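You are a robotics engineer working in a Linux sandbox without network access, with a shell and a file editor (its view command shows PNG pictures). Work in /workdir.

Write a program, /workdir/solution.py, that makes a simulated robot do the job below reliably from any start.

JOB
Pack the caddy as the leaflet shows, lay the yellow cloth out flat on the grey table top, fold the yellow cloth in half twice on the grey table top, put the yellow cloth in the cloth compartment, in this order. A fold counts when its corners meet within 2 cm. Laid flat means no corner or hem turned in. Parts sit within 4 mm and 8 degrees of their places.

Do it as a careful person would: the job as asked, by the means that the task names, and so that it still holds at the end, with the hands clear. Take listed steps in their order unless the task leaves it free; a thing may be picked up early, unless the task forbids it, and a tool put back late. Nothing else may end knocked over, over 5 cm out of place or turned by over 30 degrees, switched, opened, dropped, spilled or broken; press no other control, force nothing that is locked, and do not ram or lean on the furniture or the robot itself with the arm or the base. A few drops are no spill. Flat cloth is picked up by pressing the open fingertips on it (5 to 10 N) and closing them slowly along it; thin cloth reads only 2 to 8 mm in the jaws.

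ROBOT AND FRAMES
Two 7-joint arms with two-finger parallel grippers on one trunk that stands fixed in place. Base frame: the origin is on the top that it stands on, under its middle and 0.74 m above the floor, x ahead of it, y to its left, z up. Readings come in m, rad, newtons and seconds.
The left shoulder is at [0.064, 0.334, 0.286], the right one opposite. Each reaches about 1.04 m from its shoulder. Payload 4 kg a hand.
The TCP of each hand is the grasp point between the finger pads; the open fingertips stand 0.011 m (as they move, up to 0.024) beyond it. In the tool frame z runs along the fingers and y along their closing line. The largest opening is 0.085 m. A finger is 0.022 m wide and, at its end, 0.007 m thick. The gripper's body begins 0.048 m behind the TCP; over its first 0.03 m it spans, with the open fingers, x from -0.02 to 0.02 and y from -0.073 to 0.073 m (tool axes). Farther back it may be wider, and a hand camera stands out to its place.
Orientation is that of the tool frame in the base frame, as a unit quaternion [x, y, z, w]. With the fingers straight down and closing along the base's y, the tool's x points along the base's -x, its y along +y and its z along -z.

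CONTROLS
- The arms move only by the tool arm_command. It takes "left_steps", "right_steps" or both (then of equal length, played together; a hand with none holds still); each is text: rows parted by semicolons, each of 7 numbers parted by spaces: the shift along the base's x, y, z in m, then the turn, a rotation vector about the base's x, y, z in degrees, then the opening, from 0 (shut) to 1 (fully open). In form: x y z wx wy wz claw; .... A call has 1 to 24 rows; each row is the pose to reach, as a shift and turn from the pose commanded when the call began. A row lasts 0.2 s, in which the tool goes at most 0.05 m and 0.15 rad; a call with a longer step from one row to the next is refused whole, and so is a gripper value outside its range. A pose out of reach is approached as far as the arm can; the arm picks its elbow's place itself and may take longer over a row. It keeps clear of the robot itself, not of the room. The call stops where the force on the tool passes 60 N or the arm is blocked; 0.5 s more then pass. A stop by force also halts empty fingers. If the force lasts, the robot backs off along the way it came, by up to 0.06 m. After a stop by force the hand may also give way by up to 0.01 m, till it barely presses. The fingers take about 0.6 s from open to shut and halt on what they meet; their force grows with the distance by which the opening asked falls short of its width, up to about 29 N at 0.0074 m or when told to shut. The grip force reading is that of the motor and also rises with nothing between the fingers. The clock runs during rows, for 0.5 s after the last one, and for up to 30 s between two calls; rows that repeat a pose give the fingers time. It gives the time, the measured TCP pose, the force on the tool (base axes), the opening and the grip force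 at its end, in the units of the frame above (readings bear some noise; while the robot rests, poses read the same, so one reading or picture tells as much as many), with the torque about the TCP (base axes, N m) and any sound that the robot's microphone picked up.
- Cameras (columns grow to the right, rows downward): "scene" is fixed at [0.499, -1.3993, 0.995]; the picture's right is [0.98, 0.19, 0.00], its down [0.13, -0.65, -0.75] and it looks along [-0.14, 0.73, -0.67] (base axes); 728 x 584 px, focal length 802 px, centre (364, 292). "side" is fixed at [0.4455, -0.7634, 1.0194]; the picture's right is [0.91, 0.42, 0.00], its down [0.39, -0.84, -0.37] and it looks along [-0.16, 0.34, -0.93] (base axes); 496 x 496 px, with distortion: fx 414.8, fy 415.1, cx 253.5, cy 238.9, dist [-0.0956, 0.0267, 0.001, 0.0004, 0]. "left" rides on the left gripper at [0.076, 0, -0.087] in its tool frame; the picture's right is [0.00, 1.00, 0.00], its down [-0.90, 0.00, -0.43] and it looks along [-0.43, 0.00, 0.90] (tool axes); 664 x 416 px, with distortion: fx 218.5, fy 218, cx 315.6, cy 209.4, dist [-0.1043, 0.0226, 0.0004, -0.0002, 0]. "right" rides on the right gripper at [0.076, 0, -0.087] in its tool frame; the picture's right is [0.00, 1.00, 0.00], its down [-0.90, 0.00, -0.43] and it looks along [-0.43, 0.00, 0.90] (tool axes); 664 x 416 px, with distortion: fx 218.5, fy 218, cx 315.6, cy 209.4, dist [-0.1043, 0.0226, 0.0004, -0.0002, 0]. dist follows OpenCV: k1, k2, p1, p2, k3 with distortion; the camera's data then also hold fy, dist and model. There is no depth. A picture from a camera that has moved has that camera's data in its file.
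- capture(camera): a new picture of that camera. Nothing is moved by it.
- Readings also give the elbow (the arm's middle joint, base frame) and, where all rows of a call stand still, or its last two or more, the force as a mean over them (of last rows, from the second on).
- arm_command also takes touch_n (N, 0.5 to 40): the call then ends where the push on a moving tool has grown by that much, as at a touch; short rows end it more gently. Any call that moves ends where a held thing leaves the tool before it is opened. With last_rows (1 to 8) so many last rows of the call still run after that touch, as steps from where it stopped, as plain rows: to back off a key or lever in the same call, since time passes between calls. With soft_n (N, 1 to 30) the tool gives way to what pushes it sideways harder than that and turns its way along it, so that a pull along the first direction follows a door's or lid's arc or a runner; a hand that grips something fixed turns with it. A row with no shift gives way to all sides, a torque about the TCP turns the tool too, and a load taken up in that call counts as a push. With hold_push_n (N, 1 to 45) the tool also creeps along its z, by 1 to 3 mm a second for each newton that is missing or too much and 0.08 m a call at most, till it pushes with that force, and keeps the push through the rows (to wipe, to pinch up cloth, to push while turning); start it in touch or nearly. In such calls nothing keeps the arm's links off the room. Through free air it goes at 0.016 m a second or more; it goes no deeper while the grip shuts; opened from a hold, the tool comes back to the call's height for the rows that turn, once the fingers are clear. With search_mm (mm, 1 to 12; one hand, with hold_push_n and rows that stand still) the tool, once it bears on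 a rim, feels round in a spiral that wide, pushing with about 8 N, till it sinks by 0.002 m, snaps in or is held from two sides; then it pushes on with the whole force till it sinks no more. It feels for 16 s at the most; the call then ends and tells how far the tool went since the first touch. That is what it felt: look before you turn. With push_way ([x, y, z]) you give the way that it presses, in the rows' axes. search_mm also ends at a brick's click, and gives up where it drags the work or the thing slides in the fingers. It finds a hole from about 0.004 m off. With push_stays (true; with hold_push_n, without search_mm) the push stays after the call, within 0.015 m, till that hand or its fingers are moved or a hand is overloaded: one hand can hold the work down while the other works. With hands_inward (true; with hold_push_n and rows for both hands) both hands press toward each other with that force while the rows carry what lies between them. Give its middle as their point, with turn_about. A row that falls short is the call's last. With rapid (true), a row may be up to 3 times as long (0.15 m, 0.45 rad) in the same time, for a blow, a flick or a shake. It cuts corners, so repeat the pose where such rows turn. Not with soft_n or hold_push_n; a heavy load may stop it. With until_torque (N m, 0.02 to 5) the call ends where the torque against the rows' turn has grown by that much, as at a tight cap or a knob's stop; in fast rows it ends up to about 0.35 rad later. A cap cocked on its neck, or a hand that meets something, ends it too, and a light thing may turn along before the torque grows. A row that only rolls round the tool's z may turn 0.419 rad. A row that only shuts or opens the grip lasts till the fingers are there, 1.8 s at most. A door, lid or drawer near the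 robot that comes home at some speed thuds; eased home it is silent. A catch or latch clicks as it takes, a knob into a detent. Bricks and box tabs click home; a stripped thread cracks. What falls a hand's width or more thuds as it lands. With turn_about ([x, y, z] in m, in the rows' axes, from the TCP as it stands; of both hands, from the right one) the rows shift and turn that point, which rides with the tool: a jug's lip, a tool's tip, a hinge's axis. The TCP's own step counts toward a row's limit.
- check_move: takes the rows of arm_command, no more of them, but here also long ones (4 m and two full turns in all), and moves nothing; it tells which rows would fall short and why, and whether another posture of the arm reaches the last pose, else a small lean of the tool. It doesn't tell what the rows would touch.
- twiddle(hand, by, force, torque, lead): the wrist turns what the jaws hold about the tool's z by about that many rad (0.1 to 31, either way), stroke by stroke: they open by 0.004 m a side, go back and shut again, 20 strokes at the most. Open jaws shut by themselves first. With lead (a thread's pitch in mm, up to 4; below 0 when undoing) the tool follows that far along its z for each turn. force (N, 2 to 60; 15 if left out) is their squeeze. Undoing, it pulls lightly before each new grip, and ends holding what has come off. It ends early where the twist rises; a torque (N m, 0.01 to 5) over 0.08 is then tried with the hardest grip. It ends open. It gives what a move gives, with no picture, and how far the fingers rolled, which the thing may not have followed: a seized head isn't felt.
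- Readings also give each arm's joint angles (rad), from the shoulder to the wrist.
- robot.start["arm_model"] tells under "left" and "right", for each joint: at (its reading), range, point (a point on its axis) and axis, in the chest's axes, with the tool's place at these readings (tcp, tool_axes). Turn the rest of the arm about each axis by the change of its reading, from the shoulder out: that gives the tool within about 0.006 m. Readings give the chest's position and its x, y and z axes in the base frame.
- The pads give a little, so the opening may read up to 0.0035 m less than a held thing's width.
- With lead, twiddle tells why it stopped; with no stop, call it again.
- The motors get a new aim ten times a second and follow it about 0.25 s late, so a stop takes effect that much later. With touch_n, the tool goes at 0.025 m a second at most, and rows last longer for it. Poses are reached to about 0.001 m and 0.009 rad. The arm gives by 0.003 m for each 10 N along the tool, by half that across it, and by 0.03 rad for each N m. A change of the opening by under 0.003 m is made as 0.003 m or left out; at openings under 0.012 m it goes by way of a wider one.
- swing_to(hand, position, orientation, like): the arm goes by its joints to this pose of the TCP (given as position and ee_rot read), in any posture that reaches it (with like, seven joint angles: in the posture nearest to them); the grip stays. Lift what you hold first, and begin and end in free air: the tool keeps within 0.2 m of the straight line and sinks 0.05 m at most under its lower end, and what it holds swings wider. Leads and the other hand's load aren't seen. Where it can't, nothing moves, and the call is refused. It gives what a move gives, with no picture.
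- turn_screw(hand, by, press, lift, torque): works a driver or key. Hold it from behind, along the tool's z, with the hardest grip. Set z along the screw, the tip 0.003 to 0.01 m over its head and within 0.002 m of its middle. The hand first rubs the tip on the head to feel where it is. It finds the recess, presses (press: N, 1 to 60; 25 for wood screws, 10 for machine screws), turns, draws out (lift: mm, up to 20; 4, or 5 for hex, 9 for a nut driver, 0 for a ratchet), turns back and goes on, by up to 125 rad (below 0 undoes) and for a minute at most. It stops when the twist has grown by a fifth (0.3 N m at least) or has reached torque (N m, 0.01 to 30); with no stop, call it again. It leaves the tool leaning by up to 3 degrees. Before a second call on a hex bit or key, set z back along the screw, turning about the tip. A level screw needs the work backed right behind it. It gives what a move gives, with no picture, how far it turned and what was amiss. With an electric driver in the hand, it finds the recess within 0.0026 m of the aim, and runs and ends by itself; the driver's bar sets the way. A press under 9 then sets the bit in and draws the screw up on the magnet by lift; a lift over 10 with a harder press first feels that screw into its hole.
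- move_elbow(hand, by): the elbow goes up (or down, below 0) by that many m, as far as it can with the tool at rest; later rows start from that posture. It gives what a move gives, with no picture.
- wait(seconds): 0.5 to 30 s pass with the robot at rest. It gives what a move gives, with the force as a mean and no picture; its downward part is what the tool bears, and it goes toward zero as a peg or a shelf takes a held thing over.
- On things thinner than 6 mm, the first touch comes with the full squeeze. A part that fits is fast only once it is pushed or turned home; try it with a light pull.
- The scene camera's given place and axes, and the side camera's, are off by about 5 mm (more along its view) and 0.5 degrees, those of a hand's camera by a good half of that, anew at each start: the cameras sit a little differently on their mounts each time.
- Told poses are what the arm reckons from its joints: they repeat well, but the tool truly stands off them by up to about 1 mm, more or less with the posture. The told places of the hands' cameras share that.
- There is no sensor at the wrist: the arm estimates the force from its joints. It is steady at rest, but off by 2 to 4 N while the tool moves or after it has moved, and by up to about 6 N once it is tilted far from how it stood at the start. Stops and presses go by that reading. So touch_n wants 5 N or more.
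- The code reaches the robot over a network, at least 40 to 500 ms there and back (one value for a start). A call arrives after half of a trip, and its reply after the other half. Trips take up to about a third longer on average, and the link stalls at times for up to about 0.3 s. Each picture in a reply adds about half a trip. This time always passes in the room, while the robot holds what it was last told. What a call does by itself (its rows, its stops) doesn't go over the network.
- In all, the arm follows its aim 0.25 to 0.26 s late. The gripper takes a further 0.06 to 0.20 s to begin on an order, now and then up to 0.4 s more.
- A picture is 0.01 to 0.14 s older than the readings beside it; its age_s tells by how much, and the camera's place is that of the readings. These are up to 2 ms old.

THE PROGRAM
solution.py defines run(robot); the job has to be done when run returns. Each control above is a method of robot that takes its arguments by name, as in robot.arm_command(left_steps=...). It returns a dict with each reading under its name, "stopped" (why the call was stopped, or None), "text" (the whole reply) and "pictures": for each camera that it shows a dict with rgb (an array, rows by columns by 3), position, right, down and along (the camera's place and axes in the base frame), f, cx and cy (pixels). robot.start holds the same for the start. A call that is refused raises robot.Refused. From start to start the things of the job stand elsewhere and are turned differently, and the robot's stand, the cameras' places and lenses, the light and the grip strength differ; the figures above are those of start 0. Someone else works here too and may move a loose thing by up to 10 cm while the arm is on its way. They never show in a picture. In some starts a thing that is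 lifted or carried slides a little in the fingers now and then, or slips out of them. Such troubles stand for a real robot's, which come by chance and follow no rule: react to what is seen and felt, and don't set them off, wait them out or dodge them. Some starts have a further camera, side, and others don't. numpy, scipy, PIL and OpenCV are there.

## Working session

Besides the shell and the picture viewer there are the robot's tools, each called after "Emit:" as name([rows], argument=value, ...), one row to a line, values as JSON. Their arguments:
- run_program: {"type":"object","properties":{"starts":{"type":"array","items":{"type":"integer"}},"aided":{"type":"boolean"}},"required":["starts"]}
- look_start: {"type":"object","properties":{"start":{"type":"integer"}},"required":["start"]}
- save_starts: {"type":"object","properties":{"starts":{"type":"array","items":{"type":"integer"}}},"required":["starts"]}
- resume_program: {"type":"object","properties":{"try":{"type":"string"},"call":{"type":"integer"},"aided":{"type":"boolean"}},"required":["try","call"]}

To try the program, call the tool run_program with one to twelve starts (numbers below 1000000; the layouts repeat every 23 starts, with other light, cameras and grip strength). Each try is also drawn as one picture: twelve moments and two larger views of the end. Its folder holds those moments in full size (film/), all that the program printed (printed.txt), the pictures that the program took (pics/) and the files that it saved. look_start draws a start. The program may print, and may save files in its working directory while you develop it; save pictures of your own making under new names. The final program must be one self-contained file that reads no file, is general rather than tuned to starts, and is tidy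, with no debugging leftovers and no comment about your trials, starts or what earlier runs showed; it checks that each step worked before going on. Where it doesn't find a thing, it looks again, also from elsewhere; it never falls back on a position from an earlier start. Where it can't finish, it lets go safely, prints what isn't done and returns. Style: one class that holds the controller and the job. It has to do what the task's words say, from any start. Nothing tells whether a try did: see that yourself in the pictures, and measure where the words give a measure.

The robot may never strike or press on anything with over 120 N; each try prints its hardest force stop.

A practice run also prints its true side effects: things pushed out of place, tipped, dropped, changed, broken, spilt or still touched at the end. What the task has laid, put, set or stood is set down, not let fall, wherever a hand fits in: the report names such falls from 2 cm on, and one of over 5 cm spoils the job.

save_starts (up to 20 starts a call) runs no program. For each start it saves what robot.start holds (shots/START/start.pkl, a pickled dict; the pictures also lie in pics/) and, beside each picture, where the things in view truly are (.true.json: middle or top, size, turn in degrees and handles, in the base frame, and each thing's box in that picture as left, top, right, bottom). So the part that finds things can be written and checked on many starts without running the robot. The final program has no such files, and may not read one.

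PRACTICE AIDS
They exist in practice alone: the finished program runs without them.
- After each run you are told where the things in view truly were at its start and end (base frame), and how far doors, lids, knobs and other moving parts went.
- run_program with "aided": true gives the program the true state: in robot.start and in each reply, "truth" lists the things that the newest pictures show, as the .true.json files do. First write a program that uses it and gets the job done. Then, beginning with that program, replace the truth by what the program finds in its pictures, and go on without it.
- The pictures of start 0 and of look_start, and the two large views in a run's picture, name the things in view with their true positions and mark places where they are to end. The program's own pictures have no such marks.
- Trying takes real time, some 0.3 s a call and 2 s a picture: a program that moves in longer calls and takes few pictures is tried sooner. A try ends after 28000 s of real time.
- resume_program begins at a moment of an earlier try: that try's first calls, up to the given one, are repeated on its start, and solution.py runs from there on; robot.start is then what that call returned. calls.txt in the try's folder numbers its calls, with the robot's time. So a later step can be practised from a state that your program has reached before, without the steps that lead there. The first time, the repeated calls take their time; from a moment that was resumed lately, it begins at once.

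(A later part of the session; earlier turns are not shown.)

```bash
cd /workdir && ls src_bak_063 src_bak_074; sed -n '/def plan_fold/,/def from_loose/p' src_bak_063/i_fold.py; grep -n "FOLD\|ARC" src_bak_063/a_head.py; cat runs/063_start*/printed.txt | grep -A1 -E "^f2" | cut -c1-250
```

```text
src_bak_063:
a_head.py
b_geom.py
c_control.py
d_sight.py
e_room.py
f_pack.py
f_parts.py
g_cloth.py
h_flat.py
i_fold.py
z_tail.py

src_bak_074:
a_head.py
b_geom.py
c_control.py
d_sight.py
e_room.py
f_pack.py
f_parts.py
g_cloth.py
h_flat.py
i_fold.py
z_tail.py
    def plan_fold(self, frame, hem):
        """A plan to carry the first two corners of a frame over to the other two.

        Its poses are the pinch, the arc, and the beginning, middle and end of the stroke that smooths the hem.
        """
        forward, line = unit(frame[2:].sum(0) - frame[:2].sum(0)), unit(frame[1] - frame[0])
        flap, opening = hem.flap, hem.opening
        behind = max(flap - opening, 0) + 0.026
        stroke = min(behind + flap + 0.008, 0.082)
        lines = []
        for corner, target, inward in ((frame[0], frame[3], line), (frame[1], frame[2], -line)):
            start = corner + flap * forward + hem.inset * inward
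            end = target - (flap + 0.002) * forward + (hem.inset - 0.002) * inward
            arc = [[*(start + (end - start) * share), height * (CLOTH_SIDE / 2 - flap)] for share, height in ARC]
            lines.append(np.array([[*(start - forward * opening / 2), 0], *arc, [*end, 0.008 + 0.004 * len(self.loose)],
                                   *level(end + np.outer(np.linspace(0, stroke / 2, 3) - behind, forward), 0)]))
        yaws = dict.fromkeys(HANDS, np.full(len(lines[0]), angle_of(across(forward))))
        openings = dict.fromkeys(HANDS, [opening, *[0] * (len(ARC) + 2), stroke / 2, stroke])
        worth, margin, paths = max((self.plan_hands(
            dict(zip(hands, lines)), yaws, openings, steady=True, first_lean=-hem.roll * forward)
            for hands in (HANDS, HANDS[::-1])), key=lambda plan: plan[0])
        return {"worth": worth, "margin": margin, "paths": paths, "frame": frame, "forward": forward}

    def left_lying(self, hands, spots):
        """The share of spots on the table on which the cameras of hands still see cloth."""
        yellow = seen = 0
        for hand in hands:
            view = self.look(hand)
            yellow = yellow + self.sample(view, self.evidence(view, "yellow"), level(spots, 0.002))
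            seen = seen + self.sample(view, view["free"], level(spots, 0.002))
        return np.sum((yellow > 0.5 * seen) & (seen > 0.9)) / max(np.sum(seen > 0.9), 1)

    def raise_hem(self, plan):
        """Pinch a hem at its two corners and raise it a little. Lays it back unless all its layers came along.

        The outer fingers stand on the table and push the hem up against the inner ones, which stay on the cloth.
        """
        forward, frame, paths = plan["forward"], plan["frame"], plan["paths"]
        slides = dict.fromkeys(HANDS, forward * paths["left"][0][6] / 2)
        if self.pinch({hand: path[0] for hand, path in paths.items()}, slides):
            self.follow(plan, slice(1, 3), 0.02)
            band = np.linspace(frame[0], frame[1], 40) + np.linspace(0.003, 0.04, 12)[:, None, None] * forward
            if self.grips_hold(HANDS) and self.left_lying(HANDS, band) < 0.06:
                return True
            self.move({hand: [path[1], raised(path[1], 0.004 - ARC[0][1] * 0.11)] for hand, path in paths.items()}, 0.02)
        self.let_go(HANDS, 0.045, dict.fromkeys(HANDS, -0.0225 * forward))
        return False

    def turn_over(self, plan):
        """Carry a raised hem over to the far hem and smooth it down there. Tells whether the grips held."""
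        forward, paths = plan["forward"], plan["paths"]
        held = self.follow(plan, slice(3, -3), 0.02) and self.grips_hold(HANDS)
        self.move({hand: [self.pose(hand) + np.r_[forward * gap / 2, 0, 0, 0, 0, gap] for gap in (0.012, 0.024, 0.024)]
                   for hand in HANDS})
        self.cloth = (plan["frame"].mean(0) + forward * CLOTH_SIDE / 4)[None]
        if held:
            self.spread({hand: path[-3] for hand, path in paths.items()}, forward, paths["left"][-1][6])
        return held

    def hems_of(self, frame):
        """A frame, begun at each of the sides that a fold across its length may carry."""
        return [np.roll(frame, -k, 0) for k in range(4) if sides_of(frame)[k - 1] > 0.2]

    def has_size(self, outline):
        """Whether an outline is the rectangle that the folds so far give if their corners meet."""
        frame = frame_of(outline)
        sides = sides_of(frame)
        wanted = np.where(sides > 0.2, SEEN_SIDE, SEEN_SIDE / 2)
        return (np.sum(sides > 0.2) == 4 - 2 * len(self.loose) and np.abs(sides - wanted).max() < 0.012
                and area_of(outline) > 0.94 * area_of(frame))

    def fold(self, outline):
        """Fold the cloth in half. Gives its new outline, or None if the fold came out badly."""
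        for _ in range(3):
            plan = self.get_ready(outline, self.hems_of, lambda frame: self.plan_fold(frame, FOLDS[len(self.loose)]))
            if plan is None:
                return None
            raised_well = self.raise_hem(plan)
            if raised_well:
                self.loose.append(plan["forward"])
                if not self.turn_over(plan):
                    return None
            outline, _ = self.see_cloth()
            if not self.has_size(outline):
                return None
            if raised_well:
                return outline
        return None

    def from_loose_corner(self, frame):
90:FOLDS = (Hem(0.041, 0.034, 0.013, 0), Hem(0.052, 0.04, 0.018, 0))
91:ARC = ((0.03, 0.22), (0.2, 0.6), (0.5, 0.85), (0.8, 0.63), (0.96, 0.3))     # a hem's way over: along and up
99:FOLD_SPOT = np.array([0.21, -0.06])     # where both hands can work side by side
f2[248]634s m12 p 0.3 0.1 w37,24 lying 0.00 z 87,81 | 2,1,2 -2,-1,3 -36,5,34 -39,4,33 max 41 LOSTTraceback (most recent call last):
  File "/workdir/lab2.py", line 86, in start
--
f2[193]449s m9 p 0.1 0.3 w101,40 lying 0.00 z 62,79 | 1,-5,4 -1,5,1 -11,-5,18 0,2,15 max 14 | 1,-6,3 -1,6,1 -5,0,8 2,3,2 max 12  | S13 146,143,147,146 0.99 ok
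 b[216] 12 p0.0,0.0 w85 z 88,3,12,80 -> 145 -> 124 S14 K 128,-10,11 49,80,26 90,38,9 108,-30,7 | 166,129,121,176 in -5
--
f2[151]337s m0 p 0.2 0.1 w19,27 lying 0.00 z 57,14 MISS | S11 141,275,143,283 0.99 ok
f2[166]370s m8 p 0.2 0.2 w24,32 lying 0.00 z 68,35 | -2,-2,2 2,2,1 -28,-1,27 -66,-26,34 max 72 | 1,0,1 -1,0,1 12,1,5 14,-6,7 max 17  | S12 145,147,142,143 1.00 ok
 c[190] 17 >0 p0.0,0.0 w41 z 74,67,68,83 -> 12 -> 14 S14 K 113,11,7 102,9,7 99,10,7 110,7,7 | 151,145,141,146 in 8
--
f2[189]496s m5 p 0.3 0.2 w24,16 lying 0.00 z 78,27 MISS | S12 134,282,125,278 1.00 BAD
U1 m-32
```

```bash
cd /workdir && sed -n '/def plan_fold/,/def from_loose/p' src_bak_074/i_fold.py; grep -n "FOLD\|ARC" src_bak_074/a_head.py
```

```text
    def plan_fold(self, frame, hem):
        """A plan to carry the first two corners of a frame over to the other two.

        Its poses are the pinch, the arc, and the beginning, middle and end of the stroke that smooths the hem.
        """
        forward, line = unit(frame[2:].sum(0) - frame[:2].sum(0)), unit(frame[1] - frame[0])
        flap, opening = hem.flap, hem.opening
        behind = max(flap - opening, 0) + 0.026
        stroke = min(behind + flap + 0.008, 0.082)
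        lines = []
        for corner, target, inward in ((frame[0], frame[3], line), (frame[1], frame[2], -line)):
            start = corner + flap * forward + hem.inset * inward
            end = target - (flap + 0.002) * forward + (hem.inset - 0.002) * inward
            arc = [[*(start + (end - start) * share), height * (CLOTH_SIDE / 2 - flap)] for share, height in ARC]
            lines.append(np.array([[*(start - forward * opening / 2), 0], *arc, [*end, 0.008 + 0.004 * len(self.loose)],
                                   *level(end + np.outer(np.linspace(0, stroke / 2, 3) - behind, forward), 0)]))
        yaws = dict.fromkeys(HANDS, np.full(len(lines[0]), angle_of(across(forward))))
        openings = dict.fromkeys(HANDS, [opening, *[0] * (len(ARC) + 2), stroke / 2, stroke])
        worth, margin, paths = max((self.plan_hands(
            dict(zip(hands, lines)), yaws, openings, steady=True, leans=np.outer(np.eye(len(lines[0]))[0], -hem.roll * forward))
            for hands in (HANDS, HANDS[::-1])), key=lambda plan: plan[0])
        return {"worth": worth, "margin": margin, "paths": paths, "frame": frame, "forward": forward}

    def left_lying(self, hands, spots):
        """The share of spots on the table on which the cameras of hands still see cloth."""
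        yellow = seen = 0
        for hand in hands:
            view = self.look(hand)
            yellow = yellow + self.sample(view, self.evidence(view, "yellow"), level(spots, 0.002))
            seen = seen + self.sample(view, view["free"], level(spots, 0.002))
        return np.sum((yellow > 0.5 * seen) & (seen > 0.9)) / max(np.sum(seen > 0.9), 1)

    def raise_hem(self, plan):
        """Pinch a hem at its two corners and raise it a little. Lays it back unless all its layers came along.

        The outer fingers stand on the table and push the hem up against the inner ones, which stay on the cloth.
        """
        forward, frame, paths = plan["forward"], plan["frame"], plan["paths"]
        slides = dict.fromkeys(HANDS, forward * paths["left"][0][6] / 2)
        if self.pinch({hand: path[0] for hand, path in paths.items()}, slides):
            self.follow(plan, slice(1, 3), 0.02)
            band = np.linspace(frame[0], frame[1], 40) + np.linspace(0.003, 0.04, 12)[:, None, None] * forward
            if self.grips_hold(HANDS) and self.left_lying(HANDS, band) < 0.06:
                return True
            self.move({hand: [path[1], raised(path[1], 0.004 - ARC[0][1] * 0.11)] for hand, path in paths.items()}, 0.02)
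        self.let_go(HANDS, 0.045, dict.fromkeys(HANDS, -0.0225 * forward))
        return False

    def turn_over(self, plan):
        """Carry a raised hem over to the far hem and smooth it down there. Tells whether the grips held."""
        forward, paths = plan["forward"], plan["paths"]
        held = self.follow(plan, slice(3, -3), 0.02) and self.grips_hold(HANDS)
        self.move({hand: [self.pose(hand) + np.r_[forward * gap / 2, 0, 0, 0, 0, gap] for gap in (0.012, 0.024, 0.024)]
                   for hand in HANDS})
        self.cloth = (plan["frame"].mean(0) + forward * CLOTH_SIDE / 4)[None]
        if held:
            self.spread({hand: path[-3] for hand, path in paths.items()}, forward, paths["left"][-1][6])
        return held

    def hems_of(self, frame):
        """A frame, begun at each of the sides that a fold across its length may carry."""
        return [np.roll(frame, -k, 0) for k in range(4) if sides_of(frame)[k - 1] > 0.2]

    def has_size(self, outline):
        """Whether an outline is the rectangle that the folds so far give if their corners meet."""
        frame = frame_of(outline)
        sides = sides_of(frame)
        wanted = np.where(sides > 0.2, SEEN_SIDE, SEEN_SIDE / 2)
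        return (np.sum(sides > 0.2) == 4 - 2 * len(self.loose) and np.abs(sides - wanted).max() < 0.012
                and area_of(outline) > 0.94 * area_of(frame))

    def fold(self, outline):
        """Fold the cloth in half. Gives its new outline, or None if the fold came out badly."""
        for _ in range(3):
            plan = self.get_ready(outline, self.hems_of, lambda frame: self.plan_fold(frame, FOLDS[len(self.loose)]))
            if plan is None:
                return None
            raised_well = self.raise_hem(plan)
            if raised_well:
                self.loose.append(plan["forward"])
                if not self.turn_over(plan):
                    return None
            outline, _ = self.see_cloth()
            if not self.has_size(outline):
                return None
            if raised_well:
                return outline
        return None

    def from_loose_corner(self, frame):
90:FOLDS = (Hem(0.041, 0.034, 0.013, 0), Hem(0.052, 0.04, 0.018, 0))
91:ARC = ((0.03, 0.22), (0.2, 0.6), (0.5, 0.85), (0.8, 0.63), (0.96, 0.3))     # a hem's way over: along and up
99:FOLD_SPOT = np.array([0.21, -0.06])     # where both hands can work side by side
```

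```bash
cd /workdir && python3 t39.py 079 $(ls -d runs/079_* | sed 's/.*start//'); cat runs/079_start*/printed.txt | grep -A1 -E "^f2" | grep hang | cut -c1-200; python3 t30.py 5 330 080/74:S8,S10 080/76:S15,S16 080/78:S8,S9 080/82:S12,S13 080/85:S12,S13 080/83:S12,S16 080/80:S11,S13 080/84:S13
```

```text
62 shot28 inner(b,a) outer(b,a): start -149,121,-140,146 out 7,10,27,23
    low w20 -130,103,-119,123 out 7,2,26,18
    low w32 -102,71,-90,94 out 7,5,26,24
    hang 115,90,101,103 out -7,-4,14,26 f -28,-16,-15,-3
    end back 16,-11,0,-4 out -14,-16,11,19 z 6,7,10,2
63 shot23 inner(b,a) outer(b,a): start -137,146,-143,136 out 24,6,30,25
    low w28 -101,96,-104,85 out 22,11,28,25
    hang 117,120,115,106 out 15,-2,23,15 f -13,-6,-13,5
    end back 5,5,2,-12 out 2,-17,13,1 z 1,1,1,1
63 shot39 inner(b,a) outer(b,a): start -140,143,-138,144 out 25,25,28,25
    low w24 -115,108,-101,78 out 20,23,33,32
    hang 131,127,105,103 out 9,7,35,20 f -9,16,-9,16
    end back 14,11,-9,-16 out -12,-11,13,10 z 3,1,6,1
66 shot23 inner(b,a) outer(b,a): start -141,142,-139,141 out 13,19,17,21
    low w23 -125,114,-122,114 out 18,19,22,15
    low w36 -99,89,-85,97 out 34,30,42,26
    hang 111,99,94,112 out 29,25,43,17 f 3,13,-2,13
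    end back 10,-6,-7,3 out -4,0,11,-7 z 1,1,2,1
66 shot43 inner(b,a) outer(b,a): start -138,145,-137,143 out 25,0,23,24
    low w36 -121,124,-118,121 out 14,7,9,22
    low w36 -97,105,-99,101 out 1,9,-6,17
    hang 111,117,95,111 out -2,2,-3,9 f -13,8,-29,10
    end back 4,6,-4,-6 out -4,1,-6,10 z 11,2,16,1
67 shot28 inner(b,a) outer(b,a): start -131,141,-140,138 out 20,11,17,9
    low w29 -101,114,-102,105 out 5,5,4,6
    hang 110,127,111,114 out 2,9,4,12 f 4,6,-12,12
    end back -3,8,-1,-4 out -1,-4,1,3 z 2,4,10,1
68 shot48 inner(b,a) outer(b,a): start -144,135,-137,144 out 15,18,15,6
    low w19 -128,129,-119,122 out 10,9,11,9
    low w96 -109,75,-107,81 out 4,23,4,17
    low w99 -96,94,-95,100 out 13,14,13,11
    low w109 -108,108,-108,116 out 4,2,3,-3
    low w99 -92,93,-92,104 out 21,9,20,4
    low w37 -104,91,-105,103 out 15,9,13,3
    hang 114,95,112,106 out 11,2,12,-4 f -9,21,-10,25
    end back 12,-5,13,-21 out 8,-5,6,-8 z 1,2,1,1
69 shot31 inner(b,a) outer(b,a): start -145,136,-135,143 out 15,15,28,12
    low w26 -112,96,-82,87 out 7,22,28,32
    hang 121,112,91,84 out 7,13,18,37 f -13,16,-19,19
    end back 20,8,-3,-24 out -9,-8,5,12 z 3,1,10,1
70 shot18 inner(b,a) outer(b,a): start -136,148,-147,139 out 20,7,24,27
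    low w21 -122,131,-122,119 out 22,9,30,23
    low w32 -107,103,-110,89 out 8,22,12,34
    hang 117,119,115,103 out 16,21,22,33 f -7,10,-10,4
    end back 4,4,5,-13 out -4,-8,1,11 z 2,1,3,2
```

View /workdir/v/a.png

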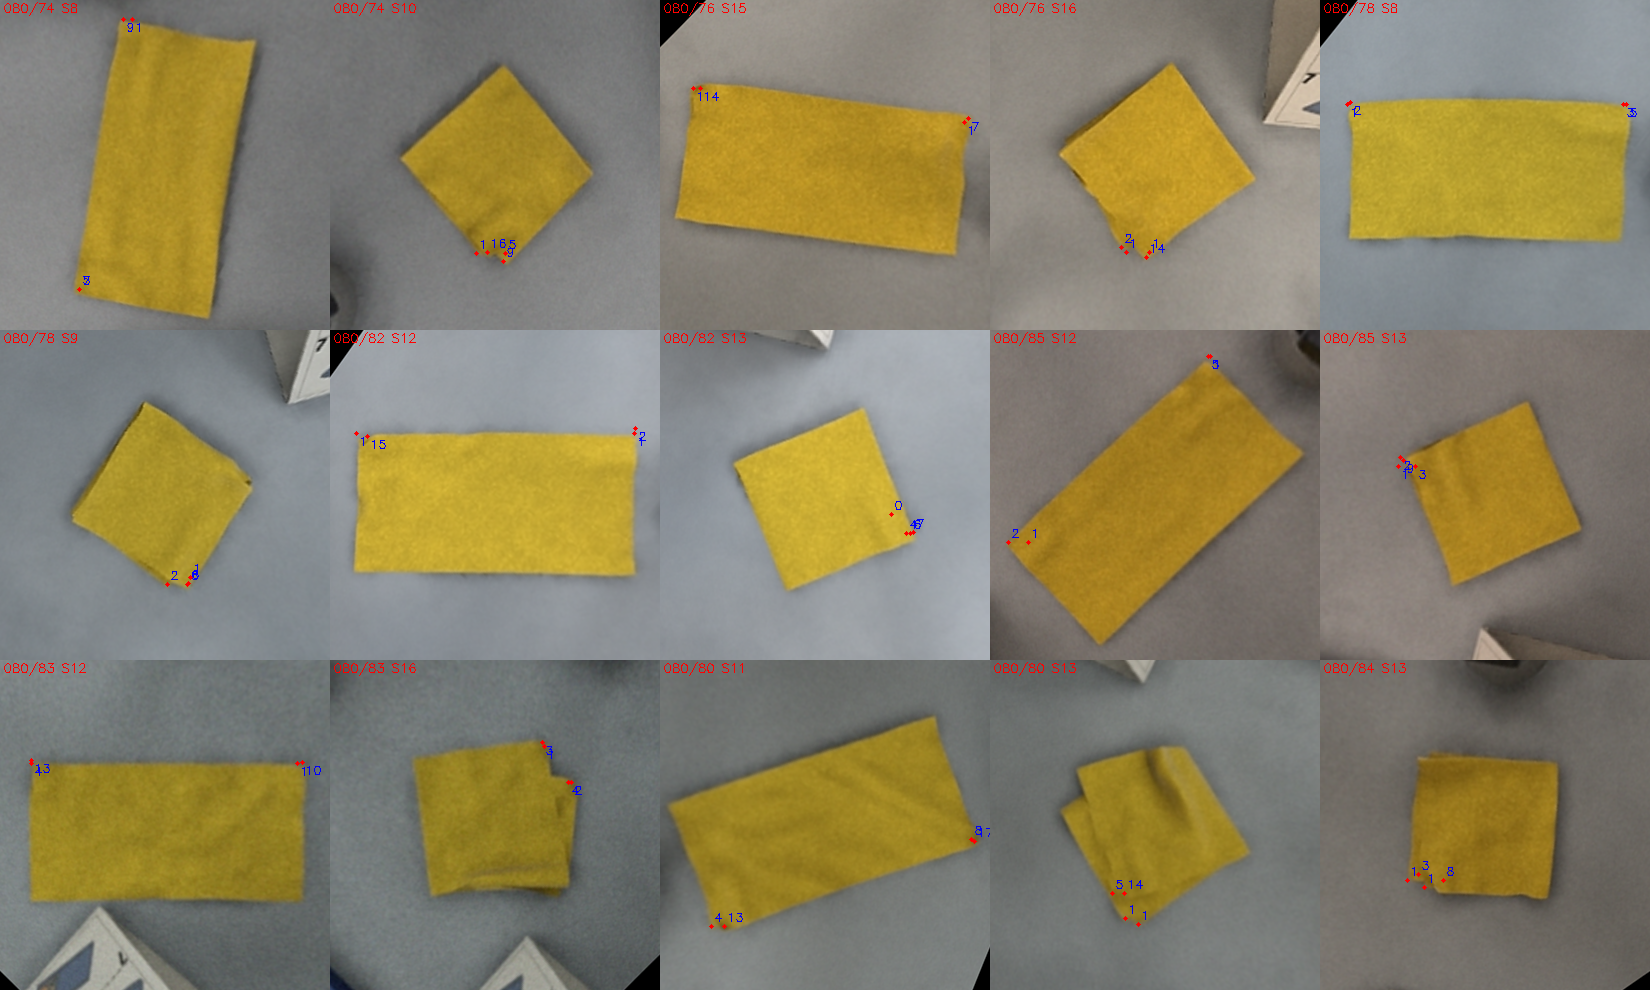

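```bash
cd /workdir && sed -n 25,84p lab2.py | cut -c1-260; cat runs/063_start*/printed.txt | grep -E "^ [a-e]\[" | cut -c1-200; grep -n "^FOLDS" src_bak_075/a_head.py
```

```text
        o,_=s.see_cloth(); print(f' S{s.n-1} {area_of(o)/.285**2:.2f}',mm([sides_of(frame_of(o))]),end='')
        return o if area_of(o)>(.42 if s.loose else .8)*.285**2 else None
    KINDS={'a':(.055,.06,1),'b':(.055,.055,0),'c':(.03,.085,0),'d':(.047,.048,1)}
    def plan_carry(s,frame,kind,floor):
        d,w,along=s.KINDS[kind]
        middle,bay=frame.mean(0),placed(s.caddy,BAY_MIDDLE); outward=unit(frame[0]-middle); first=frame[0]-d*outward; start=first-along*w/2*outward; plans=[]
        for q in range(4):
            ahead=heading(s.caddy[2]+np.pi/4+q*np.pi/2); turn=(angle_of(ahead)-angle_of(outward)+np.pi)%(2*np.pi)-np.pi
            r=(start-middle)@outward; end=bay+(r-.005)*ahead; hang=r+.1
            keys=[(first,0,floor),(start-.003*outward,0,floor+.025),(start-.23*hang*outward,0,floor+.06),(start-.4*hang*outward,0,.7*hang+floor),(start-.4*hang*outward,0,.22)]
            mid=keys[-1][0]
            keys+=[(mid+(end-hang*ahead-mid)*k,turn*k,.22) for k in np.linspace(0,1,9)[1:]]
            keys+=[(end-b*hang*ahead,turn,CADDY_FLOOR+h*hang+.01) for b,h in((1,1),(.76,.68),(.26,.15),(0,0))]
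            worth,margin,paths=s.plan_hands({'right':np.array([[*p,h] for p,_,h in keys])},{'right':angle_of(outward)+along*np.pi/2+np.array([k[1] for k in keys])},{'right':w},upright=2)
            plans.append(dict(worth=worth,margin=margin,paths=paths,frame=frame,forward=ahead,outward=outward))
        return max(plans,key=lambda p:p['worth'])
    def carry(s,o,kind,floor):
        d,w,along=s.KINDS[kind]; print(f'\n {kind}[{s.robot.n}] {g(s.C()):.0f}',end='')
        pl=lambda fr:s.plan_carry(fr,kind,floor)
        plan=pl(s.from_loose_corner(frame_of(o))[0]) if floor else s.get_ready(o,s.from_loose_corner,pl)
        if plan is None or plan['margin']<-.006: print(' noplan',end=''); return o if floor else None
        path,ahead=plan['paths']['right'],plan['forward']
        ok=s.pinch({'right':path[0]},{'right':-along*w/2*plan['outward']})
        s.follow(plan,slice(1,3),.02); C=s.peek(); s.cap('right','K'); print(f" p{np.hypot(*path[0][4:6]):.1f},{np.hypot(*path[-1][4:6]):.1f} w{s.width('right')*1e4:.0f} z",mm([C[:,2]]),end='')
        s.follow(plan,slice(3,-4),.03); s.follow(plan,slice(-4,None),.02)
        s.cloth=placed(s.caddy,BAY_MIDDLE)[None]; s.loose=[heading(angle_of(ahead)+t) for t in(np.pi/4,-np.pi/4)]
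        if kind=='c': s.let_go(['right'],.024)
        else: s.let_go(['right'],w+.006,{'right':along*(w+.006)/2*ahead})
        print(f' -> {g(s.peek()):.0f}',end='')
        K=s.C()[:,:2].mean(0)
        if kind=='c' or s.WIPE:
            p=s.plan_spread(K-.075*ahead,ahead,(.07,.06),CADDY_FLOOR)
            if p: s.spread(*p)
        o,_=s.see_cloth(); C=s.C(); E=C[:,:2]-placed(s.caddy,BAY_MIDDLE); fr=frame_of(o)
        print(f' -> {g(C):.0f} S{s.n-1} K',mm(np.c_[E@ahead,E@across(ahead),C[:,2]]),'|',mm([sides_of(fr)]),f"in {-1000*from_box(np.abs(s.in_caddy(o)-BAY_MIDDLE)-BAY_SIZE/2).max():.0f}",end='')
        if g(C)>32: return None
        if from_box(np.abs(s.in_caddy(o)-BAY_MIDDLE)-BAY_SIZE/2).max()>-.006:
            turn=(s.caddy[2]-angle_of(fr[1]-fr[0])+np.pi/4)%(np.pi/2)-np.pi/4
            s.slide(fr,np.r_[placed(s.caddy,BAY_MIDDLE)-fr.mean(0),turn],CADDY_FLOOR); o,_=s.see_cloth()
        return o
    def pairs(s):
        C=s.C()[:,:2]; D_=np.linalg.norm(C[:,None]-C,axis=2)+np.eye(4); return D_.min(1).max()*1000
    def pack(s): pass
    def fold_once(s,o):
        n=len(s.loose); r=s.fold(o); return (r if r is not None else s.cloth),len(s.loose)>n
    def put_cloth_away(s):
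        k=my_start()//3; redo=0
        while True:
            s.loose=[]; o=s.flatten(); o,done=s.fold_once(o)
            if not done: continue
            if s.pairs()<16:
                o,done=s.fold_once(o)
                if done and g(s.C())<24:
                    for i in range(6):
                        o=s.carry(o,'abcd'[k%4],CADDY_FLOOR*(i>0)); k+=1
                        if o is None: break
                    print(); continue
            while s.loose and o is not None: o=s.unfold(o)
            print()
def start(robot,**k):
 b[216] 12 p0.0,0.0 w85 z 88,3,12,80 -> 145 -> 124 S14 K 128,-10,11 49,80,26 90,38,9 108,-30,7 | 166,129,121,176 in -5
 c[190] 17 >0 p0.0,0.0 w41 z 74,67,68,83 -> 12 -> 14 S14 K 113,11,7 102,9,7 99,10,7 110,7,7 | 151,145,141,146 in 8
 d[222] 14 p0.0,0.0 w24 z 43,42,8,54 -> 78 -> 80 S15 K 91,-5,7 28,-2,7 42,-64,9 96,-5,7 | 156,178,139,160 in -11
90:FOLDS = (Hem(0.035, 0.045, 0.013, 0.04, 0.07), Hem(0.035, 0.045, 0.021, 0.085, 0.1))
```

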